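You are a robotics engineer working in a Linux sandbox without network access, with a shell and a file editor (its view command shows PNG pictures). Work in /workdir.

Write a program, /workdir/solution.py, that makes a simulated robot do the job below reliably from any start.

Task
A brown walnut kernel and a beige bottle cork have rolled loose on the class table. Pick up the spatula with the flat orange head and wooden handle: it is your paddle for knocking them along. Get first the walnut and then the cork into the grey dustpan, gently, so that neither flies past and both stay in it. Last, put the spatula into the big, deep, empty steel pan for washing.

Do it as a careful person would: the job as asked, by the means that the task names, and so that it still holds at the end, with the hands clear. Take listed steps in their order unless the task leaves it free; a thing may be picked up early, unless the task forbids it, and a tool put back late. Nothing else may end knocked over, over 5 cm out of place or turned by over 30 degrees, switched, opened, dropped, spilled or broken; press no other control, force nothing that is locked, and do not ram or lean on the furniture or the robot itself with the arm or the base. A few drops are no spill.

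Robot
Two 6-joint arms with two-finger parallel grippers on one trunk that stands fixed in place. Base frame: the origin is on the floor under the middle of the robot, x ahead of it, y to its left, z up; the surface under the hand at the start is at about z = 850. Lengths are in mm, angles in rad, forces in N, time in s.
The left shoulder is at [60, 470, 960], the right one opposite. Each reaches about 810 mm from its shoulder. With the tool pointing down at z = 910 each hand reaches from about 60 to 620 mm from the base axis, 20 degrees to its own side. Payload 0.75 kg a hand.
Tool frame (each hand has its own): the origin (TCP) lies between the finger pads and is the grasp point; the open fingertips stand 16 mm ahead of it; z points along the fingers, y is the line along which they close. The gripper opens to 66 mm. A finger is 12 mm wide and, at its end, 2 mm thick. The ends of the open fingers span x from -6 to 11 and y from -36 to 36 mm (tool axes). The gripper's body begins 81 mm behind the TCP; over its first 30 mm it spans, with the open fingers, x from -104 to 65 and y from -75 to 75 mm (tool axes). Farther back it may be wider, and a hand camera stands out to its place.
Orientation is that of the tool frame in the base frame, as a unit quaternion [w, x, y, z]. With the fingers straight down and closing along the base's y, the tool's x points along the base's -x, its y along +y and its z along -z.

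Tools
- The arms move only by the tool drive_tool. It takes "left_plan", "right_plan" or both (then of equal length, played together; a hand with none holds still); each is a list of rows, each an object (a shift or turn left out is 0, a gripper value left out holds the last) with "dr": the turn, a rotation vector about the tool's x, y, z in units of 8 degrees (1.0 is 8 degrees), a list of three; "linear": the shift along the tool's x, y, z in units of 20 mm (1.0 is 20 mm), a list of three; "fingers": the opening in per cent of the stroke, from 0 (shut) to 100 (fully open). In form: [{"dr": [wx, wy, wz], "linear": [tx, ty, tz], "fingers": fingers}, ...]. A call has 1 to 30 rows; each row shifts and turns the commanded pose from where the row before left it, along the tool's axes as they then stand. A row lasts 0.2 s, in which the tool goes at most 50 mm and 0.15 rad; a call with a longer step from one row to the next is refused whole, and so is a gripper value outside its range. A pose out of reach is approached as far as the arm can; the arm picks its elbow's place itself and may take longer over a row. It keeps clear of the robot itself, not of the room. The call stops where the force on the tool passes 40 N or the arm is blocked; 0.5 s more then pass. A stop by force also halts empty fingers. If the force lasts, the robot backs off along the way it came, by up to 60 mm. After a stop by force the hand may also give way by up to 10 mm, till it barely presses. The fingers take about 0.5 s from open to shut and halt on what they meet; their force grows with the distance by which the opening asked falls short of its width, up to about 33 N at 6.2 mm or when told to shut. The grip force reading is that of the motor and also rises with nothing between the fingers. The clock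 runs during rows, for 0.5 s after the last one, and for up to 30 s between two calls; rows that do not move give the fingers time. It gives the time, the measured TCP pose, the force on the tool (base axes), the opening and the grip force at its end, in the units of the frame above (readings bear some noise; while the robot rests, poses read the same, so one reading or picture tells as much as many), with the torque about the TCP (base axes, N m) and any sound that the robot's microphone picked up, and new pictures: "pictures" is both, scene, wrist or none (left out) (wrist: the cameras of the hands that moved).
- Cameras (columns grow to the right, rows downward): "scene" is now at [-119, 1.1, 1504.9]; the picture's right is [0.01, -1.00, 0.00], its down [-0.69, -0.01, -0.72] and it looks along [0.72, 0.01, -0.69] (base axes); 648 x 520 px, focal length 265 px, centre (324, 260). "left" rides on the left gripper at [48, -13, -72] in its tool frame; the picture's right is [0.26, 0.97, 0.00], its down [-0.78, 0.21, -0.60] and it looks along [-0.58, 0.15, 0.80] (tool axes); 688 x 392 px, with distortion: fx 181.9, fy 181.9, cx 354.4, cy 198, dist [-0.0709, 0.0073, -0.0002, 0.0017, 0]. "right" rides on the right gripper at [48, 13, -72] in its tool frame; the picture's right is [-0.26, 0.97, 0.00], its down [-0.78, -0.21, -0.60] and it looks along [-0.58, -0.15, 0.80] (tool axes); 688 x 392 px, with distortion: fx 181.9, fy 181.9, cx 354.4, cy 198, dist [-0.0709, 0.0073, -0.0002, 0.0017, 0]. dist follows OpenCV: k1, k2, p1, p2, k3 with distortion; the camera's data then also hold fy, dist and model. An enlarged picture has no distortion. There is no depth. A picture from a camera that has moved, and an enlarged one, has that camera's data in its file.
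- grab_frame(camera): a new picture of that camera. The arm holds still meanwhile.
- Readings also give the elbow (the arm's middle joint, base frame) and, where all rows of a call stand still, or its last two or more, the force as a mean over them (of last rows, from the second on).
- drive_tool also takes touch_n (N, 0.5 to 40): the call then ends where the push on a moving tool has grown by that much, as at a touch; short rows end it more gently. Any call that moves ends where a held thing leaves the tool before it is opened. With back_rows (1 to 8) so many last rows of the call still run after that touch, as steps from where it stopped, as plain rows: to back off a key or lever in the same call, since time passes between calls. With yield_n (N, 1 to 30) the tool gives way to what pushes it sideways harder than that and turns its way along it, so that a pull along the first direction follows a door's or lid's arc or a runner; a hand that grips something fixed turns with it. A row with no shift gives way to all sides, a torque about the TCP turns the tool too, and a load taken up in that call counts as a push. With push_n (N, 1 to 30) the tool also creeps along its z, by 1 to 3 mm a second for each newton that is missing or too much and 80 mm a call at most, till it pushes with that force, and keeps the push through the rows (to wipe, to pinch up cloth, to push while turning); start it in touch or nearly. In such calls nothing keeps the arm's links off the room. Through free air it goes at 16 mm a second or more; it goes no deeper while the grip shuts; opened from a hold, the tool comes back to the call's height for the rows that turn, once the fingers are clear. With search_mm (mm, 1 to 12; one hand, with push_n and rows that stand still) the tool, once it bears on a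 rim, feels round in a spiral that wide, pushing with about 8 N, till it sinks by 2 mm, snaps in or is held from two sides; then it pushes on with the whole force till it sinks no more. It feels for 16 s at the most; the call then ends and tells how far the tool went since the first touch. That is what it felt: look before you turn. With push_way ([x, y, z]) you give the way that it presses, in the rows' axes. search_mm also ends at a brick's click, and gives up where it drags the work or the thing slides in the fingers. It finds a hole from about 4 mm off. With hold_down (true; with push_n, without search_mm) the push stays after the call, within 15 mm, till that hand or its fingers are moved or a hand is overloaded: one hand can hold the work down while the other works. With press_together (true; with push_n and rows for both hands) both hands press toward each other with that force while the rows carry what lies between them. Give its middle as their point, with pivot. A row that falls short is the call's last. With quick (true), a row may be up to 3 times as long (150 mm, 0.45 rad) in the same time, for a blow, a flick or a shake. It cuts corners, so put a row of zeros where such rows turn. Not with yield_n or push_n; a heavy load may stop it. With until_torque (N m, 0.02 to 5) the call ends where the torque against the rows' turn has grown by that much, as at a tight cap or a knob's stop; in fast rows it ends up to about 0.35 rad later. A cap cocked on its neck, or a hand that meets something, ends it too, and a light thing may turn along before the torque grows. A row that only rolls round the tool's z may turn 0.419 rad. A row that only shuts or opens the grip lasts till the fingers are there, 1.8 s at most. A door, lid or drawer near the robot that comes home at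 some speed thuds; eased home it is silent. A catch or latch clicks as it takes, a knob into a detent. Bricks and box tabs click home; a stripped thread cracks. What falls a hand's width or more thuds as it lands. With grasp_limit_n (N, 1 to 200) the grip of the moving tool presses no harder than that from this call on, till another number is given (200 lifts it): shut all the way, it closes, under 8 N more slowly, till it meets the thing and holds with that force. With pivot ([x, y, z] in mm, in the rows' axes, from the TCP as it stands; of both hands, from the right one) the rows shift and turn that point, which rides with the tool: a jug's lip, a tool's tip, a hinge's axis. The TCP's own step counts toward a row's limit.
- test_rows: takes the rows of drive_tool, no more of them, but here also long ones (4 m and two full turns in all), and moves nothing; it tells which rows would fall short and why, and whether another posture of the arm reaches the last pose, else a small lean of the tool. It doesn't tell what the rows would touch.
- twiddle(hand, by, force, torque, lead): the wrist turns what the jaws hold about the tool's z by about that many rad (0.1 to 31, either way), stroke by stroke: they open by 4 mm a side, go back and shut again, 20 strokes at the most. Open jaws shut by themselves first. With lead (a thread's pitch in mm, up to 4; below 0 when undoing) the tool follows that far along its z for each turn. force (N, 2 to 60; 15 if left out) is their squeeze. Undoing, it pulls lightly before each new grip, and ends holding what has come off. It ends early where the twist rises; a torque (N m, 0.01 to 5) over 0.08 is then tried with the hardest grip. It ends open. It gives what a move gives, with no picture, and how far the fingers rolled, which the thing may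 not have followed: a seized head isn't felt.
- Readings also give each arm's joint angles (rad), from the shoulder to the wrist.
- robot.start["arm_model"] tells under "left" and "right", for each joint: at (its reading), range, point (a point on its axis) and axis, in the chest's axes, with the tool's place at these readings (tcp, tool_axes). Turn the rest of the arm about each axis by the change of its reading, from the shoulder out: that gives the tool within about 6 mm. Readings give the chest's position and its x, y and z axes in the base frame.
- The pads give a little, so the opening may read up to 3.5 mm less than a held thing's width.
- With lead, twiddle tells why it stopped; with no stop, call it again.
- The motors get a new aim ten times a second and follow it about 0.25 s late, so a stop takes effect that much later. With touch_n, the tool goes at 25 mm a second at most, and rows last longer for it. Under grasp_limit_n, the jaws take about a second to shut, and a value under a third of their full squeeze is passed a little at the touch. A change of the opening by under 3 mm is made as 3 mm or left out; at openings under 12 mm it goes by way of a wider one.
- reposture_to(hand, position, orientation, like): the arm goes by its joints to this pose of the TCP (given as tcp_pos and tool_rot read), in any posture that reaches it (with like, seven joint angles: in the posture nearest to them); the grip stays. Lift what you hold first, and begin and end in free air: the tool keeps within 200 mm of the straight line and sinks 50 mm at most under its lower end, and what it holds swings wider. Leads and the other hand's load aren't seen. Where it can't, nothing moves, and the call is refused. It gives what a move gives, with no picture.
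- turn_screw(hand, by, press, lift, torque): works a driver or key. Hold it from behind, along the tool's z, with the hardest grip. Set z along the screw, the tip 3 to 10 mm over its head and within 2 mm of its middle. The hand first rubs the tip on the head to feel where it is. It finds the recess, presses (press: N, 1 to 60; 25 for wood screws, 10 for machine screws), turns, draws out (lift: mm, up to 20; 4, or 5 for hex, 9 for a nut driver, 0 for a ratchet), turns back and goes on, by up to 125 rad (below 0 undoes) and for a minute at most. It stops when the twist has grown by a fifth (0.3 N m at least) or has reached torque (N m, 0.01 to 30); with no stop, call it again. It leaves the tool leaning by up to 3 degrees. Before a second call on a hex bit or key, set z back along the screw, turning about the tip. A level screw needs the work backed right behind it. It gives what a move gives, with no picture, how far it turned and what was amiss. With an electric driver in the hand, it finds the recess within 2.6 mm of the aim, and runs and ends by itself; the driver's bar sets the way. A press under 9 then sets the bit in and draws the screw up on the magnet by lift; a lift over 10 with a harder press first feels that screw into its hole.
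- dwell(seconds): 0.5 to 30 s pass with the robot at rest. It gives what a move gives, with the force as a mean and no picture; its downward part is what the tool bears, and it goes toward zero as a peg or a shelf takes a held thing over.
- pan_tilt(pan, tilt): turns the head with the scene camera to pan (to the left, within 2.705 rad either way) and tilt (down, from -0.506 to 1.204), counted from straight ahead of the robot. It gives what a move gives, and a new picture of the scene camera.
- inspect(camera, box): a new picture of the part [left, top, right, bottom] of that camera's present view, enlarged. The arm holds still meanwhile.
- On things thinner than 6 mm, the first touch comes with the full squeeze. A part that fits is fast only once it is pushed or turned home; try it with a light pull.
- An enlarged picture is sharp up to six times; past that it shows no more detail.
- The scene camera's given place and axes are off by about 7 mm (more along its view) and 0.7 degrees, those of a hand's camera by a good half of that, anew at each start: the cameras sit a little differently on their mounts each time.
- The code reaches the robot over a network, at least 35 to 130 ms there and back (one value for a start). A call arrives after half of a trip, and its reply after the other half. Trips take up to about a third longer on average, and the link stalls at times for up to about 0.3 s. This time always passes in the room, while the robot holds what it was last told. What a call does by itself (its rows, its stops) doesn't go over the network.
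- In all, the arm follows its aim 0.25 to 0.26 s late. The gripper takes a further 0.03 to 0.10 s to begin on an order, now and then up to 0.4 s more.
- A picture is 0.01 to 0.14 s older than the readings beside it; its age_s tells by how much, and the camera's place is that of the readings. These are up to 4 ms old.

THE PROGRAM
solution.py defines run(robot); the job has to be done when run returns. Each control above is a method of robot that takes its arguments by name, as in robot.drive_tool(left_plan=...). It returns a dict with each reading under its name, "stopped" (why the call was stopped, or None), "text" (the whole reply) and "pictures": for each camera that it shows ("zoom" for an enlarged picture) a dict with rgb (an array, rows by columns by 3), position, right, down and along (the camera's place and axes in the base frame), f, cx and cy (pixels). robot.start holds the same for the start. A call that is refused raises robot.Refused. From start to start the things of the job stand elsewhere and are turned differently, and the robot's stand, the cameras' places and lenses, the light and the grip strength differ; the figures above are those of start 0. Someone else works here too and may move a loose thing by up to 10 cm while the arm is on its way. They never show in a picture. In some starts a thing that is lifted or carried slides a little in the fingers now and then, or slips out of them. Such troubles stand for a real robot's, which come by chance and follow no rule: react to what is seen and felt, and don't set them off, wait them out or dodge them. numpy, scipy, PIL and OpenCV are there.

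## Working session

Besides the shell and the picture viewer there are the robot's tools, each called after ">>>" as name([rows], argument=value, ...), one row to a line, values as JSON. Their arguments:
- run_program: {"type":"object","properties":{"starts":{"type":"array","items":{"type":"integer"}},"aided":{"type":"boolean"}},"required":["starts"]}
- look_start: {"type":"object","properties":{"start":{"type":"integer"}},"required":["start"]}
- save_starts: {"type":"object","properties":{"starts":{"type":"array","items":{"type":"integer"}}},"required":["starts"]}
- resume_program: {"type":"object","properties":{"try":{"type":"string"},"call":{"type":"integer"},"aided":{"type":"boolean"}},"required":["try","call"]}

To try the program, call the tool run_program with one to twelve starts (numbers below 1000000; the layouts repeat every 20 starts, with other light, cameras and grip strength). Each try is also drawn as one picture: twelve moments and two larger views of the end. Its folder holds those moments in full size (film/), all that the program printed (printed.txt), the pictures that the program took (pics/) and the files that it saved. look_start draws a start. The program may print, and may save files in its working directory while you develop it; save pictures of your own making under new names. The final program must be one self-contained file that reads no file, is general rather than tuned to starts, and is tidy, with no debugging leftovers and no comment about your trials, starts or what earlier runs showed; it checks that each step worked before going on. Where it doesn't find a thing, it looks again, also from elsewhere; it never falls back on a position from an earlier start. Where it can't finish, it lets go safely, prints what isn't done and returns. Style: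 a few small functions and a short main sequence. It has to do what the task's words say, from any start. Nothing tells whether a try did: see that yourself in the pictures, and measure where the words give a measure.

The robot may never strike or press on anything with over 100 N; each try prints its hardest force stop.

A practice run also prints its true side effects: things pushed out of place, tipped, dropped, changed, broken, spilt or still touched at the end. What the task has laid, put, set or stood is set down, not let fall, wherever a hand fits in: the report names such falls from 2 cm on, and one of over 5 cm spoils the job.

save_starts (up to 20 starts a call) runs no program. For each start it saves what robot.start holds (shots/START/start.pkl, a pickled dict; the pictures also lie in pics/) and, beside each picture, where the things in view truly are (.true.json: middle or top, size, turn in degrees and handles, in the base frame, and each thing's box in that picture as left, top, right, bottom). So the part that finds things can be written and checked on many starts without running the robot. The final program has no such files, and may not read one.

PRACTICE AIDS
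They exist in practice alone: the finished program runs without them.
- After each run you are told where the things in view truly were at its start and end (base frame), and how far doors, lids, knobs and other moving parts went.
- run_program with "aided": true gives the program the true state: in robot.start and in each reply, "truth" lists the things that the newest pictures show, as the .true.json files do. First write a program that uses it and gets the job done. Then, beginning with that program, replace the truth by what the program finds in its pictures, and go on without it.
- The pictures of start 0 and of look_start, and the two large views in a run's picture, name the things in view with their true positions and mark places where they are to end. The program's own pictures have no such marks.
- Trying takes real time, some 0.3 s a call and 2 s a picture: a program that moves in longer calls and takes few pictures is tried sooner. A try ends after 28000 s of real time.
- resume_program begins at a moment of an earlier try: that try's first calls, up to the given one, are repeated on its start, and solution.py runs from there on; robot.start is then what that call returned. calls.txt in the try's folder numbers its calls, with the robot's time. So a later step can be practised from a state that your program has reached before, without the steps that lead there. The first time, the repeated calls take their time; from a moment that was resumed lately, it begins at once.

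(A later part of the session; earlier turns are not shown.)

```bash
cd /workdir && sed -n 1,520p solution.py
```

```text
"""Sweep the walnut and then the cork into the dustpan with the spatula, then lay the spatula into the steel pan.

The robot looks, does one thing toward the first goal that isn't reached yet, and looks again.
Poses are 4 x 4 matrices in the base frame; lengths are in mm.
"""
from copy import copy
from itertools import cycle, product

import cv2
import numpy as np
from numpy.linalg import inv, norm
from scipy import ndimage
from scipy.optimize import least_squares, minimize
from scipy.spatial.transform import Rotation

rad = np.radians
UP = np.array([0.0, 0.0, 1.0])
TABLE = 851.0                                   # top of the mat
RADIUS, HEIGHT = {"walnut": 14, "cork": 15}, {"walnut": 16, "cork": 29}

# The arms: shoulders, link lengths, joint ranges, and how far a joint lags when it runs up or down.
SIDE = {"left": -1, "right": 1}
SHOULDER = {"left": np.array([60.0, 470, 960]), "right": np.array([60.0, -470, 960])}
UPPER_ARM, FOREARM, HAND, CRANK = 305.9, 300.0, 199.8, 0.1974
Q_LOW, Q_HIGH = rad([-100, -95, 25, -168, 12, -168]), rad([120, 66, 170, 168, 121, 168])
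LAG_UP, LAG_DOWN = rad([-0.15, -0.6, -0.45, -0.3, -0.1, -0.2]), rad([0.15, 1.7, 0.55, 0.4, 0.55, 0.2])


class Trouble(Exception):
    """A step of the job could not be done."""


# ---------------------------------------------------------------- geometry

def ramp(value, low, high):
    return np.clip((value - low) / (high - low), 0, 1)


def turn(vector):
    return Rotation.from_rotvec(vector).as_matrix()


def turn_y(angle):
    return turn(np.multiply.outer(angle, [0, 1.0, 0]))


def turn_z(angle):
    return turn(np.multiply.outer(angle, UP))


def heading(angle):
    return np.stack([np.cos(angle), np.sin(angle), np.zeros_like(angle, float)], -1)


def frame(place, axes=np.eye(3)):
    """A pose as a 4 x 4 matrix, or many."""
    pose = np.zeros(np.broadcast_shapes(np.shape(place)[:-1], axes.shape[:-2]) + (4, 4))
    pose[..., :3, :3], pose[..., :3, 3], pose[..., 3, 3] = axes, place, 1
    return pose


def put(pose, points):
    """Points given in a pose's frame, in the outer frame."""
    place = pose[:3, 3] if pose.ndim == 2 else pose[..., None, :3, 3]
    return points @ np.swapaxes(pose[..., :3, :3], -1, -2) + place


def raised(pose, height):
    return frame(height * UP) @ pose


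def pitched(x, angle):
    """A turn about the line along y through this point of the x axis; what lies beyond the point sinks."""
    return frame([x, 0, 0], turn_y(angle)) @ frame([-x, 0, 0])


def apart(a, b, middle):
    """How far two poses of a thing differ, a degree counting as 2 mm."""
    return max(norm(put(a, middle) - put(b, middle)), 2 * np.degrees(np.arccos(np.clip(a[:3, 0] @ b[:3, 0], -1, 1))))


def between(start, goal, count):
    """Evenly spaced poses from after the start to the goal."""
    s, spin = np.arange(1, count + 1)[:, None] / count, Rotation.from_matrix(start[:3, :3].T @ goal[:3, :3]).as_rotvec()
    return frame(start[:3, 3] + s * (goal - start)[:3, 3], start[:3, :3] @ turn(s * spin))


def lifted(xy, height=0.0):
    """The points at this height over the table."""
    xy = np.asarray(xy, float)[..., :2]
    return np.concatenate([xy, np.full_like(xy[..., :1], TABLE + height)], -1)


def forward(side, q):
    """TCP and tool axes for one or many sets of six joint angles."""
    s, q = SIDE[side], q.T
    swing = turn_z(s * q[0])
    fore = swing @ turn_y(q[1] + q[2])
    axes = fore @ turn_z(s * q[3]) @ turn_y(q[4]) @ turn_z(s * q[5])
    elbow = SHOULDER[side] + UPPER_ARM * (swing @ turn_y(q[1] + CRANK))[..., 2]
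    return elbow + FOREARM * fore[..., 2] + HAND * axes[..., 2], axes


def inverse(side, tcp, axes):
    """Joint angles (elbow up, wrist unflipped) for one or many poses; NaN beyond reach."""
    s = SIDE[side]
    w = tcp - HAND * axes[..., 2] - SHOULDER[side]
    d = norm(w, axis=-1)
    swing, lean = np.arctan2(w[..., 1], w[..., 0]), np.arccos(w[..., 2] / d)
    with np.errstate(invalid="ignore"):
        upper = lean - np.arccos((UPPER_ARM ** 2 + d * d - FOREARM ** 2) / (2 * UPPER_ARM * d)) - CRANK
        fore = lean + np.arccos((FOREARM ** 2 + d * d - UPPER_ARM ** 2) / (2 * FOREARM * d))
    fz = heading(swing) * np.sin(fore)[..., None] + UP * np.cos(fore)[..., None]
    fy = heading(swing + np.pi / 2)
    mx, my, mz = ((v[..., None] * axes).sum(-2) for v in (np.cross(fy, fz), fy, fz))
    return np.stack([s * swing, upper, fore - upper, s * np.arctan2(my[..., 2], mx[..., 2]),
                     np.arccos(np.clip(mz[..., 2], -1, 1)), s * np.arctan2(mz[..., 1], -mz[..., 0])], -1)


def joint_room(q):
    """Distance to the nearest end of a joint's range; negative where the pose can't be taken."""
    return np.nan_to_num(np.minimum(q - Q_LOW, Q_HIGH - q), nan=-1).min(-1)


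# ---------------------------------------------------------------- cameras

class View:
    """A picture with its camera's place, axes (right, down, along) and lens."""

    def __init__(self, rgb, place, axes, f, centre, dist=None):
        self.rgb, self.place, self.axes, self.f, self.centre, self.dist = rgb, place, axes, f, centre, dist

    @classmethod
    def of(cls, picture):
        axes = Rotation.from_matrix(np.column_stack([picture[k] for k in ("right", "down", "along")])).as_matrix()
        return cls(picture["rgb"], np.array(picture["position"], float), axes, picture["f"],
                   np.array([picture["cx"], picture["cy"]]) - 0.5, picture.get("dist"))

    def placed(self, place, axes):
        return View(self.rgb, place, axes, self.f, self.centre, self.dist)

    def pixels(self, points):
        d = (points - self.place) @ self.axes
        depth = np.where(d[..., 2] > 0.35 * norm(d, axis=-1), d[..., 2], np.nan)
        x, y = d[..., 0] / depth, d[..., 1] / depth
        if self.dist is not None:
            k1, k2, p1, p2, k3 = self.dist
            r2 = x * x + y * y
            g = 1 + r2 * (k1 + r2 * (k2 + r2 * k3))
            x, y = x * g + 2 * p1 * x * y + p2 * (r2 + 2 * x * x), y * g + p1 * (r2 + 2 * y * y) + 2 * p2 * x * y
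        return np.nan_to_num(np.stack([x, y], -1) * self.f + self.centre, nan=-1e4)

    def rays(self, columns, rows):
        """The ray of each pixel of an undistorted picture of this size."""
        xy = (np.stack(np.meshgrid(np.arange(columns), np.arange(rows)), -1) - self.centre) / self.f
        return np.concatenate([xy, np.ones_like(xy[..., :1])], -1) @ self.axes.T

    def sample(self, points, image=None):
        """The image's values at these points in space; zero outside the picture."""
        image = self.rgb if image is None else image
        uv = self.pixels(points).astype(np.float32)
        flat = uv.reshape(-1, uv.shape[-2], 2)
        values = cv2.remap(image, flat[..., 0], flat[..., 1], cv2.INTER_LINEAR)
        return values.reshape(uv.shape[:-1] + image.shape[2:])


def meet(origin, rays, height=0.0):
    return origin + rays * ((TABLE + height - origin[2]) / rays[..., 2:])


def table_grid(xs, ys, height=0.0):
    return lifted(np.stack(np.meshgrid(xs, ys, indexing="ij"), -1), height)


def orange(rgb):
    r, g, b = np.moveaxis(rgb.astype(np.float32), -1, 0)
    return (g < 0.56 * r) & (b < 0.5 * r) & (r > 80)


def blur(image, sigma):
    return cv2.GaussianBlur(image.astype(np.float32), (0, 0), sigma)


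def colour_cast(rgb):
    """How a camera shows grey, from a picture with plenty of it."""
    rgb = blur(rgb, 0.7)
    lit = (rgb[..., 0] > 0.35 * np.median(rgb[orange(rgb), 0])) & (rgb.max(-1) < 245)
    greys = rgb[lit & (np.ptp(rgb, axis=-1) < 0.3 * rgb.max(-1))]
    return np.median(np.vstack([greys / greys[:, :1], np.ones((300, 3), np.float32)]), 0)


def mat_print(rgb):
    """The white print on the mat in a top view, and where the mat shows."""
    box = np.ones((7, 7), np.uint8)
    mat = cv2.erode(cv2.morphologyEx(orange(rgb).astype(np.uint8), cv2.MORPH_CLOSE, box), box)
    white = np.log(rgb[..., 1:].sum(-1, dtype=np.float32) + 8) * mat
    fine, coarse = (blur(white, s) / (blur(mat, s) + 1e-3) for s in (1, 4))
    return (fine - coarse) * mat, mat


def match_print(seen, known, grid, reach, half):
    """Patches of the print in one top view, where they lie in the other, and how sharply."""
    (a, a_mat), (b, b_mat) = seen, known
    edge, found = half + reach, []
    for i in range(edge, a.shape[0] - edge, half):
        for j in range(edge, a.shape[1] - edge, half):
            patch = np.s_[i - half:i + half, j - half:j + half]
            if a_mat[patch].mean() < 0.5 or b_mat[patch].mean() < 0.4:
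                continue
            s = cv2.matchTemplate(b[i - edge:i + edge, j - edge:j + edge], a[patch], cv2.TM_CCORR_NORMED)
            m, n = np.unravel_index(s.argmax(), s.shape)
            if s[m, n] < 0.35 or min(m, n) == 0 or max(m, n) == 2 * reach:
                continue
            p = s[m - 1:m + 2, n - 1:n + 2].astype(float)
            cross = (p[0, 2] + p[2, 0] - p[0, 0] - p[2, 2]) / 4
            bend = np.array([[2 * p[1, 1] - p[0, 1] - p[2, 1], cross], [cross, 2 * p[1, 1] - p[1, 0] - p[1, 2]]])
            sharp, ways = np.linalg.eigh(bend)
            if sharp[0] > 1e-4:
                fraction = np.linalg.solve(bend, [p[2, 1] - p[0, 1], p[1, 2] - p[1, 0]]) / 2
                shift = np.clip(fraction, -1, 1) + [m - reach, n - reach]
                found.append((grid[i, j], grid[i, j] + [*shift, 0], (ways * np.sqrt(sharp / sharp[1])).T * s[m, n]))
    return [np.array(column) for column in zip(*found)]


class Calibration:
    """What the readings don't tell: the errors of the head camera, the joints and the hand cameras.

    They are estimated, picture by picture, from the print on the mat as head and hands see it.
    For each arm: joint offsets, the play in the present posture, the camera's mount, the shoulder's place.
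    """
    ARM_SPREAD = np.r_[rad([1.2, 1.2, 1.2, 2.5, 2.5, 2.5]), rad([0.15, 0.12, 0.15, 0.4, 0.3, 0.3]),
                       rad([0.35] * 3), [3.0] * 3, [2.0] * 3]
    GRID = table_grid(np.arange(190.0, 910), np.arange(-500.0, 620))

    def __init__(self):
        spread = np.r_[rad([0.6] * 3), [6.0] * 3, self.ARM_SPREAD, self.ARM_SPREAD]
        self.x, self.cov, self.known = np.zeros(len(spread)), np.diag(spread ** 2), set()

    @staticmethod
    def start(side):
        return 6 if side == "left" else 27

    def head(self, view, x=None):
        x = self.x if x is None else x
        return view.placed(view.place + x[3:6], turn(x[:3]) @ view.axes)

    def arm(self, side, x=None):
        """Joint offsets, camera turn, camera shift and shoulder shift."""
        a = (self.x if x is None else x)[self.start(side):]
        return a[:6] + a[6:12], a[12:15], a[15:18], a[18:21]

    def hand(self, side, q, mounted, x=None):
        """The true view of a hand camera that is given in the tool frame."""
        offsets, tilt, shift, base = self.arm(side, x)
        tcp, axes = forward(side, q + offsets)
        return mounted.placed(tcp + base + axes @ (mounted.place + shift), axes @ turn(tilt) @ mounted.axes)

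    def update(self, side, q, mounted, overview):
        """Learn from one hand picture. Gives the number of patches that agree, or 0 if the print wasn't recognised."""
        play = self.start(side) + np.arange(6, 12)
        mean, cov = self.x.copy(), self.cov.copy()
        mean[play], cov[play], cov[:, play] = 0, 0, 0
        cov[play, play] = self.ARM_SPREAD[6:12] ** 2
        root, z = np.linalg.cholesky(cov), np.zeros(len(mean))
        wide = [] if side in self.known else [(50, 45, (12, 5, 2))]
        for reach, half, scales in wide + [(14, 30, (3, 1)), (4, 25, (0.6,))]:
            x = mean + root @ z
            head, hand = self.head(overview, x), self.hand(side, q, mounted, x)
            found = match_print(mat_print(hand.sample(self.GRID)), mat_print(head.sample(self.GRID)), self.GRID, reach, half)
            if not found or len(found[0]) < 12:
                return 0
            rays = (found[0] - hand.place) @ hand.axes, (found[1] - head.place) @ head.axes

            def misfit(z):
                views = self.hand(side, q, mounted, mean + root @ z), self.head(overview, mean + root @ z)
                a, b = (meet(v.place, r @ v.axes.T)[:, :2] for v, r in zip(views, rays))
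                return np.einsum("nij,nj->ni", found[2], a - b)

            def cost(z, scale):
                e = misfit(z)
                return np.r_[(e / np.sqrt(0.4 * scale ** 2 + 0.4 * (e ** 2).sum(1, keepdims=True))).ravel(), z]

            for scale in scales:
                fit = least_squares(cost, z, args=(scale,), max_nfev=12)
                z = fit.x
        good = norm(misfit(z), axis=1) < 0.6
        if good.sum() < 25 or good.mean() < 0.55 or norm(z) > 5:
            return 0
        self.x, self.cov = mean + root @ z, root @ inv(fit.jac.T @ fit.jac) @ root.T
        return good.sum()

    def learn(self, side, pictures, overview):
        """Get to know an arm. The print's rings also fit when turned, so first guesses are tried till all pictures agree."""
        x, cov, trials = self.x, self.cov, []
        for roll, first in product(rad([0, 4, -4]), range(len(pictures))):
            self.x = x + roll * (np.arange(len(x)) == self.start(side) + 5)
            counts = [self.update(side, q, mounted, overview) for q, mounted in pictures[first:] + pictures[:first]]
            if np.count_nonzero(counts) > 1:
                trials.append((sum(counts), self.x, self.cov))
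            self.x, self.cov = x, cov
            if all(counts):
                break
        if not trials:
            raise Trouble(f"the {side} hand's camera didn't recognise the mat")
        _, self.x, self.cov = max(trials, key=lambda trial: trial[0])
        self.known.add(side)


# ---------------------------------------------------------------- the arms

class Arm:
    """One arm, moved in true coordinates, with the friction of its joints allowed for."""

    def __init__(self, robot, side, calibration):
        self.robot, self.side, self.calibration = robot, side, calibration
        self.take(robot.start)
        tcp, axes = forward(side, self.q)
        view = View.of(robot.start["pictures"][side])
        self.mount = view.placed((view.place - tcp) @ axes, axes.T @ view.axes)
        self.cast, self.lag = colour_cast(view.rgb), np.array([LAG_DOWN, LAG_UP])
        self.way, self.aim = np.zeros(6), self.q

    def take(self, reply):
        side = self.side
        rough = np.delete(reply[side + "_joint angles"], 2)
        axes = Rotation.from_quat(np.roll(reply[side + "_tool_rot"], -1)).as_matrix()
        fine = inverse(side, np.array(reply[side + "_tcp_pos"], float), axes)
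        self.q = fine if np.abs(fine - rough).max() < 0.02 else rough
        self.gap, self.force = reply[side + "_finger_gap"], np.array(reply[side + "_contact_force"])
        self.reply = reply

    def pose(self, q=None):
        offsets, _, _, base = self.calibration.arm(self.side)
        tcp, axes = forward(self.side, (self.q if q is None else q) + offsets)
        return frame(tcp + base, axes)

    def joints(self, pose):
        offsets, _, _, base = self.calibration.arm(self.side)
        return inverse(self.side, pose[..., :3, 3] - base, pose[..., :3, :3]) - offsets

    def ease(self, pose):
        """From 0 where the arm can't take a pose to 1 where its joints have plenty of room."""
        return ramp(joint_room(self.joints(pose)), rad(2), rad(14))

    def reposture(self, q):
        """Go by the joints; this also tells the motors' aim anew after a stop."""
        tcp, axes = forward(self.side, q)
        quaternion = np.roll(Rotation.from_matrix(axes).as_quat(), 1)
        self.take(self.robot.reposture_to(hand=self.side, position=tcp.tolist(), orientation=quaternion.tolist(),
                                          like=np.insert(q, 2, 0).tolist()))
        self.aim, self.way = q, np.clip((q - self.q) / rad(0.5), -1, 1)

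    def follow(self, path, fingers=None):
        """Run through these joint angles, a row for each."""
        if not np.isfinite(path).all():
            raise Trouble(f"the {self.side} arm can't reach that far")
        rows, last = [], self.q
        for q in path:
            self.way = np.clip(self.way + (q - last) / rad(0.1), -1, 1)
            aim = q - self.lag.mean(0) - self.way * (self.lag[1] - self.lag[0]) / 2
            rows += self.rows(self.aim, aim)
            self.aim, last = aim, q
        if fingers is not None:
            rows[0]["fingers"] = fingers
        for first in range(0, len(rows), 30):
            self.take(self.robot.drive_tool(**{self.side + "_plan": rows[first:first + 30]}))
            if self.reply["stopped"] or "out of reach" in self.reply["text"]:
                self.reposture(self.q)
                raise Trouble(f"the {self.side} arm was stopped")
        error = np.clip(self.q - last, -0.02, 0.02)
        self.lag[1] += 0.35 * error * (self.way > 0.9)
        self.lag[0] += 0.35 * error * (self.way < -0.9)

    def rows(self, q0, q1):
        (p0, r0), (p1, r1) = forward(self.side, q0), forward(self.side, q1)
        shift, spin = (p1 - p0) @ r0, Rotation.from_matrix(r0.T @ r1).as_rotvec()
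        if norm(shift) > 49 or norm(spin) > 0.148 or np.abs(q1 - q0).max() > 0.2:
            return self.rows(q0, (q0 + q1) / 2) + self.rows((q0 + q1) / 2, q1)
        return [{"linear": (shift / 20).tolist(), "dr": (spin / rad(8)).tolist()}]

    def line(self, goal, step=25):
        """Go straight to a pose, by about `step` mm a row."""
        start = self.pose()
        count = int(max(norm((goal - start)[:3, 3]) / step, norm((goal - start)[:3, :3]) / 0.14)) + 1
        self.follow(self.joints(between(start, goal, count)))

    def path(self, *postures):
        """Joint angles from the present ones through these postures, all joints in step."""
        path = [self.q]
        for q in postures:
            count = int(max(np.abs(q - path[-1]).sum() / 0.22, norm((self.pose(q) - self.pose(path[-1]))[:3, 3]) / 38)) + 1
            path += list(np.linspace(path[-1], q, count + 1)[1:])
        return np.array(path[1:])

    def settle(self, goal, point, within=(3, 3, 1), tries=5):
        """Correct the pose till this point of the tool is close enough to its place."""
        for _ in range(tries):
            if np.any(np.abs(put(self.pose(), point) - put(goal, point)) > within):
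                self.line(goal)

    def lower(self, goal, point, heights, slack=2.5):
        """Go down by these heights over a pose till the tool is held up. Gives the height of this point over its place."""
        lag = self.lag.copy()
        for aim in heights:
            self.line(raised(goal, aim), 4)
            height = (put(self.pose(), point) - put(goal, point))[2]
            if height > aim + slack:
                break
        self.lag = lag
        return height

    def grip(self, fingers):
        self.take(self.robot.drive_tool(**{self.side + "_plan": [{"fingers": fingers}]}))

    def picture(self):
        """A view of the hand's camera, in the tool frame."""
        picture = self.robot.grab_frame(camera=self.side)["pictures"][self.side]
        return View.of(picture).placed(self.mount.place, self.mount.axes)

    def sight(self, overview=None):
        """What the hand's camera sees. Given an overview, the arm's errors are learnt from the two."""
        view = self.picture()
        if overview:
            self.calibration.update(self.side, self.q, view, overview)
        return Sight(straightened(self.calibration.hand(self.side, self.q, view)), self.cast)


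class Head:
    """The scene camera, held still over the table."""

    def __init__(self, robot, calibration):
        self.robot, self.calibration = robot, calibration
        self.aims = cycle([(0.0, 0.85), (0.12, 0.78), (-0.12, 0.92)])
        self.turn()

    def turn(self):
        pan, tilt = next(self.aims)
        self.wide = View.of(self.robot.pan_tilt(pan=pan, tilt=tilt)["pictures"]["scene"])

    def enlarge(self, middle, f):
        half = np.array([324, 260]) * self.wide.f / f
        middle = np.clip(middle, half, np.array([648, 520]) - half)
        box = np.round(np.r_[middle - half, middle + half]).astype(int).tolist()
        return View.of(self.robot.inspect(camera="scene", box=box)["pictures"]["zoom"])

    def look_at(self, point, f=1400):
        return self.calibration.head(self.enlarge(self.calibration.head(self.wide).pixels(point), f))

    def survey(self, f=800):
        """The whole work place in one picture, joined from two enlarged ones; not yet calibrated."""
        joined = View(None, self.wide.place, self.wide.axes, f, np.array([630.0, 255.0]))
        points = joined.place + 1000 * joined.rays(1260, 510)
        left, right = (self.enlarge(self.wide.pixels(points[255, column]), f).sample(points) for column in (315, 945))
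        gain = left[:, 625:635].mean((0, 1)) / right[:, 625:635].mean((0, 1))
        joined.rgb = np.hstack([left[:, :630], np.clip(right[:, 630:] * gain, 0, 255).astype(np.uint8)])
        return joined


# ---------------------------------------------------------------- shapes

def bar(start, end, width, thickness, height=0.0, bevel=1.5):
    """Corners of a bevelled box along x."""
    signs = np.array(list(product((-1, 1), repeat=3)))
    half = np.array([end - start, width, thickness]) / 2
    return np.vstack([signs * (half - bevel * (1 - keep)) for keep in np.eye(3)]) + [(start + end) / 2, 0, height]


def dashes(*paths, count=12):
    """Short pieces (pairs of points) of these polylines."""
    points = [np.linspace(a, b, count + 1) for path in paths for a, b in zip(path[:-1], path[1:])]
    return np.concatenate([np.stack([p[:-1], p[1:]], 1) for p in points])


# The spatula's frame: origin at the middle of the head's front edge, x from handle to head, z off its flat.
HANDLE, BLADE = bar(-235, -76, 15, 9), bar(-80, 0, 52, 8)
SPATULA = np.array([(x, 0.0, 0.0) for x in range(-235, -80, 25)] + [(x, y, 0) for x in (-80, -40, 0) for y in (-26, 0, 26)])
BLADE_EDGES = dashes([(-80, 8, 3), (-80, 26, 3), (0, 26, 3), (0, -26, 3), (-80, -26, 3), (-80, -8, 3)])
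# The dustpan's frame: origin on the table under the middle of the lip's edge, x inward. The pan's: under its middle.
DUSTPAN_EDGES = dashes([(0, -120, 0), (0, 120, 0)], [(45, -120, 5), (45, 120, 5)],
                       [(14, -120, 7), (162, -120, 49), (212, -120, 49), (212, 120, 49), (162, 120, 49), (14, 120, 7)])
PAN_EDGES = dashes(*([(x, y, 100), (-x, y, 100), (-x, -y, 100), (x, -y, 100), (x, y, 100)]
                     for x, y in ((129.5, 97), (124.5, 92))))
PAD = np.array([6.0, 0, 12])                    # where the fingers pinch, in the tool frame
DUSTPAN_MIDDLE = np.array([170.0, 0, 0])        # with its grip
DUSTPAN, PAN = np.vstack([*DUSTPAN_EDGES, bar(0, 212, 240, 4, 2)]), bar(-132, 132, 200, 100, 50)

# How the loose things look: the area on the table (plain, and more for each unit of the view's slant), and the mean and
# spread of the size, tan, richness, lightness, mottling and bare surroundings.
AREA = {"walnut": np.array([330, 100]), "cork": np.array([400, 500])}
LOOKS = {"walnut": np.array([[0, 0.155, 0.64, 0.65, 0.125, 0], [0.27, 0.033, 0.08, 0.09, 0.05, 0.17]]),
         "cork": np.array([[0.05, 0.093, 0.43, 0.75, 0.205, 0], [0.23, 0.023, 0.07, 0.085, 0.05, 0.17]])}
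TOUCHING = dict(LOOKS, cork=np.array([[0.45, 0.11, 0.45, 0.68, 0.24, 0], [0.18, 0.022, 0.08, 0.09, 0.06, 0.17]]))


# ---------------------------------------------------------------- finding things in pictures

def climb(score, start, steps, finest=0.03):
    """The parameters near the start that score best."""
    x, steps = np.array(start, float), np.array(steps, float)
    for size in (1.0, 0.3):
        simplex = np.vstack([np.zeros(len(x)), size * np.eye(len(x))])
        x = x + steps * minimize(lambda z: -score(x + steps * z), simplex[0], method="Nelder-Mead",
                                 options={"initial_simplex": simplex, "xatol": finest, "fatol": np.inf}).x
    return x


def nudge(score, pose, size=3.0):
    """The best pose near this one, shifted and turned on the table."""
    def moved(x):
        return pose @ frame([x[0], x[1], 0], turn_z(x[2]))
    return moved(climb(lambda x: score(moved(x)), np.zeros(3), size * np.array([1, 1, 0.007])))


class Sight:
    """A view with what its pixels look like, each from 0 to 1, taking the mat's colour as the measure."""

    def __init__(self, view, cast=None):
        self.view, mat = view, orange(view.rgb)
        r, g, b = np.moveaxis(blur(view.rgb, 0.7) / (colour_cast(view.rgb) if cast is None else cast), -1, 0)
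        hue, rich, light = np.arctan2(1.732 * (g - b), 2 * r - g - b), (r - b) / (r + 5), r / np.median(r[mat])
```

>>> run_program(starts=[507,513,515,517,518,510,504,516,500,505,508,502])

```text
start 507: the program ran to its end; ended at 855 s after 456 calls; force stops 0; side effects: none; picture: runs/033_start507/film.png
truly, at the start (base frame, mm): dough spatula middle [329.0, -95.0, 856.0], turned -53.0 degrees; walnut kernel middle [453.0, 108.0, 856.0], turned 132.0 degrees; dustpan middle [453.0, 289.0, 883.0], turned 172.0 degrees; bottle cork middle [606.0, 75.0, 865.0], turned 85.0 degrees; deep steel pan middle [588.0, -302.0, 901.0], turned 124.0 degrees; baking mat middle [550.0, 53.0, 851.0], its own corners [[300.0, 398.0, 851.0], [300.0, -292.0, 851.0], [800.0, -292.0, 851.0], [800.0, 398.0, 851.0]], 100% lying open
truly, at the end (base frame, mm): dough spatula middle [581.0, -302.0, 860.0], turned -24.0 degrees; walnut kernel middle [417.0, 239.0, 860.0], turned -129.0 degrees; dustpan middle [459.0, 284.0, 883.0], turned 172.0 degrees; bottle cork middle [450.0, 289.0, 866.0], turned 72.0 degrees; deep steel pan middle [588.0, -302.0, 901.0], turned 124.0 degrees; lidded tub lid middle [570.0, -700.0, 916.0], turned -180.0 degrees; lidded tub lid middle [580.0, 780.0, 916.0], turned -177.0 degrees; lidded tub middle [570.0, -700.0, 884.0], turned -180.0 degrees; baking mat middle [554.0, -655.0, 851.0], its own corners [[304.0, -317.0, 851.0], [305.0, -995.0, 851.0], [805.0, -995.0, 851.0], [803.0, -315.0, 851.0]], 100% lying open; lidded tub middle [580.0, 780.0, 884.0], turned -177.0 degrees; baking mat middle [565.0, 813.0, 851.0], its own corners [[319.0, 1170.0, 851.0], [312.0, 460.0, 851.0], [812.0, 456.0, 851.0], [819.0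, 1165.0, 851.0]], 100% lying open

start 513: the program ran to its end; ended at 859 s after 458 calls; force stops 0; side effects: none; picture: runs/033_start513/film.png
truly, at the start (base frame, mm): dough spatula middle [300.0, -92.0, 856.0], turned 161.0 degrees; walnut kernel middle [352.0, 32.0, 855.0], turned -2.0 degrees; dustpan middle [492.0, 225.0, 883.0], turned 8.0 degrees; bottle cork middle [399.0, 22.0, 865.0], turned 64.0 degrees; deep steel pan middle [432.0, -359.0, 901.0], turned 147.0 degrees; baking mat middle [500.0, 3.0, 851.0], its own corners [[250.0, 348.0, 851.0], [250.0, -342.0, 851.0], [750.0, -342.0, 851.0], [750.0, 348.0, 851.0]], 100% lying open
truly, at the end (base frame, mm): dough spatula middle [429.0, -362.0, 860.0], turned -2.0 degrees; walnut kernel middle [574.0, 138.0, 860.0], turned 27.0 degrees; dustpan middle [487.0, 217.0, 883.0], turned 8.0 degrees; bottle cork middle [564.0, 191.0, 871.0], turned 54.0 degrees; deep steel pan middle [432.0, -359.0, 901.0], turned 147.0 degrees; lidded tub lid middle [530.0, 730.0, 916.0], turned -177.0 degrees; lidded tub lid middle [520.0, -750.0, 916.0], turned -180.0 degrees; lidded tub middle [530.0, 730.0, 884.0], turned -177.0 degrees; baking mat middle [505.0, -705.0, 851.0], its own corners [[255.0, -365.0, 851.0], [255.0, -1045.0, 851.0], [755.0, -1045.0, 851.0], [755.0, -365.0, 851.0]], 100% lying open; lidded tub middle [520.0, -750.0, 884.0], turned -180.0 degrees; baking mat middle [515.0, 763.0, 851.0], its own corners [[269.0, 1120.0, 851.0], [262.0, 410.0, 851.0], [762.0, 406.0, 851.0], [769.0, 1115.0, 851.0]], 100% lying open; baking spit middle [805.0, 657.0, 882.0], turned -90.0 degrees

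start 515: the program ran to its end; ended at 876 s after 447 calls; force stops 0; side effects: none; picture: runs/033_start515/film.png
truly, at the start (base frame, mm): dough spatula middle [483.0, -144.0, 856.0], turned -157.0 degrees; walnut kernel middle [447.0, 25.0, 855.0], turned 140.0 degrees; dustpan middle [574.0, 252.0, 883.0], turned 174.0 degrees; bottle cork middle [578.0, 17.0, 865.0], turned -60.0 degrees; deep steel pan middle [647.0, -416.0, 901.0], turned 83.0 degrees; baking mat middle [600.0, 3.0, 851.0], its own corners [[350.0, 348.0, 851.0], [350.0, -342.0, 851.0], [850.0, -342.0, 851.0], [850.0, 348.0, 851.0]], 100% lying open
truly, at the end (base frame, mm): dough spatula middle [643.0, -423.0, 860.0], turned 51.0 degrees; dustpan middle [575.0, 251.0, 883.0], turned 177.0 degrees; bottle cork middle [515.0, 210.0, 867.0], turned -100.0 degrees; deep steel pan middle [645.0, -417.0, 901.0], turned 84.0 degrees; lidded tub lid middle [630.0, 730.0, 916.0], turned -177.0 degrees; lidded tub lid middle [620.0, -750.0, 916.0], turned -180.0 degrees; lidded tub middle [630.0, 730.0, 884.0], turned -177.0 degrees; baking mat middle [605.0, -705.0, 851.0], its own corners [[355.0, -365.0, 851.0], [355.0, -1045.0, 851.0], [855.0, -1045.0, 851.0], [855.0, -365.0, 851.0]], 100% lying open; lidded tub middle [620.0, -750.0, 884.0], turned -180.0 degrees; baking mat middle [615.0, 763.0, 851.0], its own corners [[369.0, 1120.0, 851.0], [362.0, 410.0, 851.0], [862.0, 405.0, 851.0], [869.0, 1115.0, 851.0]], 100% lying open

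start 517: the program ran to its end; ended at 892 s after 458 calls; force stops 0; side effects: mat was pushed out of place; picture: runs/033_start517/film.png
truly, at the start (base frame, mm): dough spatula middle [315.0, -104.0, 856.0], turned -96.0 degrees; walnut kernel middle [387.0, 34.0, 856.0], turned -154.0 degrees; dustpan middle [523.0, 239.0, 883.0], turned 170.0 degrees; bottle cork middle [522.0, 10.0, 865.0], turned 108.0 degrees; deep steel pan middle [541.0, -367.0, 901.0], turned -169.0 degrees; baking mat middle [550.0, 3.0, 851.0], its own corners [[300.0, 348.0, 851.0], [300.0, -342.0, 851.0], [800.0, -342.0, 851.0], [800.0, 348.0, 851.0]], 100% lying open
truly, at the end (base frame, mm): dough spatula middle [535.0, -373.0, 860.0], turned 41.0 degrees; walnut kernel middle [456.0, 157.0, 860.0], turned -112.0 degrees; dustpan middle [534.0, 235.0, 883.0], turned 178.0 degrees; bottle cork middle [466.0, 184.0, 867.0], turned 32.0 degrees; deep steel pan middle [541.0, -367.0, 901.0], turned -169.0 degrees; lidded tub lid middle [580.0, 730.0, 916.0], turned -177.0 degrees; lidded tub lid middle [570.0, -750.0, 916.0], turned -180.0 degrees; baking mat middle [555.0, -705.0, 851.0], its own corners [[305.0, -365.0, 851.0], [305.0, -1045.0, 851.0], [805.0, -1045.0, 851.0], [805.0, -365.0, 851.0]], 100% lying open; lidded tub middle [580.0, 730.0, 884.0], turned -177.0 degrees; lidded tub middle [570.0, -750.0, 884.0], turned -180.0 degrees; baking mat middle [565.0, 763.0, 851.0], its own corners [[319.0, 1120.0, 851.0], [312.0, 410.0, 851.0], [812.0, 406.0, 851.0], [819.0, 1115.0, 851.0]], 100% lying open

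start 518: the program ran to its end; ended at 585 s after 319 calls; force stops 0; side effects: none; picture: runs/033_start518/film.png
truly, at the start (base frame, mm): dough spatula middle [332.0, -56.0, 856.0], turned 3.0 degrees; walnut kernel middle [400.0, 21.0, 856.0], turned 56.0 degrees; dustpan middle [453.0, 236.0, 883.0], turned -179.0 degrees; bottle cork middle [309.0, 28.0, 865.0], turned 97.0 degrees; deep steel pan middle [590.0, -210.0, 901.0], turned -95.0 degrees; baking mat middle [500.0, 3.0, 851.0], its own corners [[251.0, 348.0, 851.0], [250.0, -341.0, 851.0], [750.0, -342.0, 851.0], [750.0, 348.0, 851.0]], 100% lying open
truly, at the end (base frame, mm): dough spatula middle [588.0, -211.0, 860.0], turned 55.0 degrees; walnut kernel middle [386.0, 150.0, 861.0], turned 32.0 degrees; dustpan middle [454.0, 229.0, 883.0], turned -180.0 degrees; bottle cork middle [394.0, 173.0, 867.0], turned -77.0 degrees; deep steel pan middle [590.0, -210.0, 901.0], turned -95.0 degrees; lidded tub lid middle [530.0, 730.0, 916.0], turned -177.0 degrees; lidded tub lid middle [520.0, -750.0, 916.0], turned -180.0 degrees; lidded tub middle [530.0, 730.0, 884.0], turned -177.0 degrees; baking mat middle [505.0, -705.0, 851.0], its own corners [[255.0, -365.0, 851.0], [255.0, -1045.0, 851.0], [755.0, -1045.0, 851.0], [755.0, -365.0, 851.0]], 100% lying open; lidded tub middle [520.0, -750.0, 884.0], turned -180.0 degrees; baking mat middle [515.0, 763.0, 851.0], its own corners [[268.0, 1120.0, 851.0], [262.0, 410.0, 851.0], [762.0, 406.0, 851.0], [768.0, 1116.0, 851.0]], 100% lying open; baking spit middle [805.0, 658.0, 882.0], turned -90.0 degrees

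start 510: the program ran to its end; ended at 1093 s after 505 calls; force stops 2, the hardest at 40 N; side effects: pan was pushed out of place; picture: runs/033_start510/film.png
truly, at the start (base frame, mm): dough spatula middle [326.0, -155.0, 856.0], turned -82.0 degrees; walnut kernel middle [305.0, 69.0, 856.0], turned -149.0 degrees; dustpan middle [582.0, 193.0, 883.0], turned -173.0 degrees; bottle cork middle [559.0, -27.0, 865.0], turned 60.0 degrees; deep steel pan middle [596.0, -445.0, 901.0], turned -70.0 degrees; lidded tub lid middle [580.0, 680.0, 916.0], turned -177.0 degrees; baking mat middle [550.0, -47.0, 851.0], its own corners [[300.0, 298.0, 851.0], [300.0, -392.0, 851.0], [800.0, -392.0, 851.0], [800.0, 298.0, 851.0]], 100% lying open
truly, at the end (base frame, mm): dough spatula middle [556.0, -658.0, 931.0], turned -94.0 degrees; walnut kernel middle [551.0, 98.0, 860.0], turned -101.0 degrees; dustpan middle [597.0, 188.0, 883.0], turned -161.0 degrees; bottle cork middle [545.0, 147.0, 867.0], turned 113.0 degrees; deep steel pan middle [580.0, -546.0, 901.0], turned -67.0 degrees; lidded tub lid middle [580.0, 680.0, 916.0], turned -177.0 degrees; lidded tub middle [580.0, 680.0, 884.0], turned -177.0 degrees; baking mat middle [565.0, 713.0, 851.0], its own corners [[318.0, 1070.0, 851.0], [312.0, 360.0, 851.0], [812.0, 356.0, 851.0], [818.0, 1066.0, 851.0]], 100% lying open; lidded tub lid middle [570.0, -802.0, 916.0], turned -180.0 degrees; baking mat middle [555.0, -756.0, 851.0], its own corners [[308.0, -416.0, 851.0], [305.0, -1095.0, 851.0], [805.0, -1095.0, 851.0], [804.0, -418.0, 851.0]], 100% lying open; lidded tub middle [570.0, -802.0, 884.0], turned -180.0 degrees
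Not done: the spatula into the steel pan (the spatula wasn't found)

start 504: the program ran to its end; ended at 741 s after 405 calls; force stops 0; side effects: none; picture: runs/033_start504/film.png
truly, at the start (base frame, mm): dough spatula middle [390.0, -20.0, 856.0], turned -19.0 degrees; walnut kernel middle [422.0, 98.0, 856.0], turned 61.0 degrees; dustpan middle [588.0, 340.0, 883.0], turned 180.0 degrees; bottle cork middle [474.0, 116.0, 865.0], turned -144.0 degrees; deep steel pan middle [598.0, -255.0, 901.0], turned 108.0 degrees; baking mat middle [550.0, 103.0, 851.0], its own corners [[300.0, 448.0, 851.0], [300.0, -242.0, 851.0], [800.0, -242.0, 851.0], [800.0, 447.0, 851.0]], 100% lying open
truly, at the end (base frame, mm): dough spatula middle [596.0, -266.0, 860.0], turned 77.0 degrees; walnut kernel middle [505.0, 263.0, 860.0], turned -29.0 degrees; dustpan middle [590.0, 336.0, 883.0], turned 178.0 degrees; bottle cork middle [524.0, 311.0, 867.0], turned -95.0 degrees; deep steel pan middle [598.0, -255.0, 901.0], turned 108.0 degrees; lidded tub lid middle [570.0, -650.0, 916.0], turned -180.0 degrees; lidded tub middle [570.0, -650.0, 884.0], turned -180.0 degrees; baking mat middle [555.0, -605.0, 851.0], its own corners [[305.0, -265.0, 851.0], [305.0, -945.0, 851.0], [805.0, -945.0, 851.0], [805.0, -265.0, 851.0]], 100% lying open; lidded tub lid middle [580.0, 830.0, 916.0], turned -177.0 degrees; lidded tub middle [580.0, 830.0, 884.0], turned -177.0 degrees; baking mat middle [565.0, 863.0, 851.0], its own corners [[319.0, 1220.0, 851.0], [312.0, 510.0, 851.0], [812.0, 506.0, 851.0], [819.0, 1215.0, 851.0]], 100% lying open

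start 516: the program ran to its end; ended at 606 s after 330 calls; force stops 0; side effects: none; picture: runs/033_start516/film.png
truly, at the start (base frame, mm): dough spatula middle [314.0, -100.0, 856.0], turned -80.0 degrees; walnut kernel middle [311.0, 60.0, 855.0], turned -115.0 degrees; dustpan middle [533.0, 252.0, 883.0], turned 171.0 degrees; bottle cork middle [551.0, 38.0, 866.0], turned -39.0 degrees; deep steel pan middle [492.0, -340.0, 901.0], turned -92.0 degrees; baking mat middle [500.0, 3.0, 851.0], its own corners [[251.0, 346.0, 851.0], [250.0, -342.0, 851.0], [750.0, -342.0, 851.0], [750.0, 348.0, 851.0]], 100% lying open
truly, at the end (base frame, mm): dough spatula middle [486.0, -334.0, 860.0], turned -62.0 degrees; walnut kernel middle [460.0, 189.0, 861.0], turned -68.0 degrees; dustpan middle [536.0, 247.0, 883.0], turned 168.0 degrees; bottle cork middle [476.0, 223.0, 867.0], turned -138.0 degrees; deep steel pan middle [492.0, -340.0, 901.0], turned -92.0 degrees; lidded tub lid middle [530.0, 730.0, 916.0], turned -177.0 degrees; lidded tub lid middle [520.0, -750.0, 916.0], turned -180.0 degrees; lidded tub middle [530.0, 730.0, 884.0], turned -177.0 degrees; baking mat middle [505.0, -705.0, 851.0], its own corners [[255.0, -365.0, 851.0], [255.0, -1045.0, 851.0], [755.0, -1045.0, 851.0], [755.0, -365.0, 851.0]], 100% lying open; lidded tub middle [520.0, -750.0, 884.0], turned -180.0 degrees; baking mat middle [515.0, 763.0, 851.0], its own corners [[269.0, 1120.0, 851.0], [262.0, 410.0, 851.0], [762.0, 406.0, 851.0], [769.0, 1115.0, 851.0]], 100% lying open

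start 500: the program ran to its end; ended at 562 s after 305 calls; force stops 0; side effects: none; picture: runs/033_start500/film.png
truly, at the start (base frame, mm): dough spatula middle [432.0, -61.0, 856.0], turned -69.0 degrees; walnut kernel middle [494.0, 129.0, 855.0], turned 57.0 degrees; dustpan middle [587.0, 290.0, 883.0], turned 180.0 degrees; bottle cork middle [557.0, -48.0, 865.0], turned 115.0 degrees; deep steel pan middle [503.0, -309.0, 901.0], turned 5.0 degrees; baking mat middle [550.0, 53.0, 851.0], its own corners [[300.0, 398.0, 851.0], [300.0, -292.0, 851.0], [799.0, -292.0, 851.0], [800.0, 398.0, 851.0]], 100% lying open
truly, at the end (base frame, mm): dough spatula middle [505.0, -309.0, 860.0], turned 154.0 degrees; walnut kernel middle [522.0, 194.0, 861.0], turned -84.0 degrees; dustpan middle [592.0, 289.0, 883.0], turned -179.0 degrees; bottle cork middle [520.0, 241.0, 871.0], turned 100.0 degrees; deep steel pan middle [503.0, -309.0, 901.0], turned 5.0 degrees; lidded tub lid middle [570.0, -700.0, 916.0], turned -180.0 degrees; lidded tub middle [570.0, -700.0, 884.0], turned -180.0 degrees; baking mat middle [555.0, -655.0, 851.0], its own corners [[305.0, -315.0, 851.0], [305.0, -995.0, 851.0], [805.0, -995.0, 851.0], [805.0, -315.0, 851.0]], 100% lying open; lidded tub lid middle [580.0, 780.0, 916.0], turned -177.0 degrees; lidded tub middle [580.0, 780.0, 884.0], turned -177.0 degrees; baking mat middle [565.0, 813.0, 851.0], its own corners [[318.0, 1170.0, 851.0], [312.0, 460.0, 851.0], [812.0, 456.0, 851.0], [818.0, 1166.0, 851.0]], 100% lying open

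start 505: the program ran to its end; ended at 1032 s after 574 calls; force stops 0; side effects: none; picture: runs/033_start505/film.png
truly, at the start (base frame, mm): dough spatula middle [406.0, -46.0, 856.0], turned 0.0 degrees; walnut kernel middle [417.0, 34.0, 855.0], turned 156.0 degrees; dustpan middle [607.0, 274.0, 883.0], turned -1.0 degrees; bottle cork middle [529.0, 40.0, 865.0], turned 131.0 degrees; deep steel pan middle [648.0, -330.0, 901.0], turned -167.0 degrees
truly, at the end (base frame, mm): dough spatula middle [643.0, -336.0, 860.0], turned 44.0 degrees; walnut kernel middle [679.0, 214.0, 861.0], turned -51.0 degrees; dustpan middle [602.0, 273.0, 883.0], turned -2.0 degrees; bottle cork middle [673.0, 164.0, 866.0], turned 89.0 degrees; deep steel pan middle [648.0, -331.0, 901.0], turned -167.0 degrees; lidded tub lid middle [620.0, -700.0, 916.0], turned -180.0 degrees; lidded tub middle [620.0, -700.0, 884.0], turned -180.0 degrees; baking mat middle [605.0, -655.0, 851.0], its own corners [[355.0, -315.0, 851.0], [355.0, -995.0, 851.0], [855.0, -995.0, 851.0], [854.0, -315.0, 851.0]], 100% lying open; lidded tub lid middle [630.0, 780.0, 916.0], turned -177.0 degrees; lidded tub middle [630.0, 780.0, 884.0], turned -177.0 degrees; baking mat middle [615.0, 813.0, 851.0], its own corners [[368.0, 1170.0, 851.0], [362.0, 460.0, 851.0], [862.0, 456.0, 851.0], [868.0, 1166.0, 851.0]], 100% lying open

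start 508: the program ran to its end; ended at 717 s after 396 calls; force stops 0; side effects: none; picture: runs/033_start508/film.png
truly, at the start (base frame, mm): dough spatula middle [484.0, -30.0, 856.0], turned 152.0 degrees; walnut kernel middle [567.0, 173.0, 856.0], turned -123.0 degrees; dustpan middle [533.0, 352.0, 883.0], turned -1.0 degrees; bottle cork middle [558.0, 80.0, 865.0], turned 28.0 degrees; deep steel pan middle [654.0, -313.0, 901.0], turned 177.0 degrees
truly, at the end (base frame, mm): dough spatula middle [647.0, -312.0, 860.0], turned 28.0 degrees; walnut kernel middle [591.0, 251.0, 861.0], turned -158.0 degrees; dustpan middle [530.0, 345.0, 883.0], turned -1.0 degrees; bottle cork middle [600.0, 270.0, 867.0], turned -112.0 degrees; deep steel pan middle [654.0, -313.0, 901.0], turned 177.0 degrees; lidded tub lid middle [670.0, -650.0, 916.0], turned -180.0 degrees; lidded tub middle [670.0, -650.0, 884.0], turned -180.0 degrees; baking mat middle [655.0, -605.0, 851.0], its own corners [[405.0, -265.0, 851.0], [405.0, -945.0, 851.0], [905.0, -945.0, 851.0], [905.0, -265.0, 851.0]], 100% lying open; lidded tub lid middle [680.0, 830.0, 916.0], turned -177.0 degrees

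start 502: the program ran to its end; ended at 646 s after 347 calls; force stops 0; side effects: none; picture: runs/033_start502/film.png
truly, at the start (base frame, mm): dough spatula middle [298.0, -167.0, 856.0], turned 93.0 degrees; walnut kernel middle [412.0, 136.0, 855.0], turned -169.0 degrees; dustpan middle [538.0, 290.0, 883.0], turned 180.0 degrees; bottle cork middle [482.0, 121.0, 865.0], turned -91.0 degrees; deep steel pan middle [565.0, -310.0, 901.0], turned -79.0 degrees; baking mat middle [500.0, 53.0, 851.0], its own corners [[250.0, 398.0, 851.0], [250.0, -292.0, 851.0], [749.0, -290.0, 851.0], [750.0, 398.0, 851.0]], 100% lying open
truly, at the end (base frame, mm): dough spatula middle [561.0, -311.0, 860.0], turned 70.0 degrees; walnut kernel middle [473.0, 215.0, 860.0], turned -127.0 degrees; dustpan middle [546.0, 296.0, 883.0], turned -176.0 degrees; bottle cork middle [489.0, 260.0, 867.0], turned -83.0 degrees; deep steel pan middle [565.0, -309.0, 901.0], turned -79.0 degrees; lidded tub lid middle [520.0, -700.0, 916.0], turned -180.0 degrees; lidded tub middle [520.0, -700.0, 884.0], turned -180.0 degrees; baking mat middle [505.0, -655.0, 851.0], its own corners [[255.0, -315.0, 851.0], [255.0, -995.0, 851.0], [755.0, -995.0, 851.0], [755.0, -315.0, 851.0]], 100% lying open; lidded tub lid middle [530.0, 780.0, 916.0], turned -177.0 degrees; lidded tub middle [530.0, 780.0, 884.0], turned -177.0 degrees; baking mat middle [515.0, 813.0, 851.0], its own corners [[269.0, 1170.0, 851.0], [262.0, 460.0, 851.0], [762.0, 456.0, 851.0], [769.0, 1165.0, 851.0]], 100% lying open
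```

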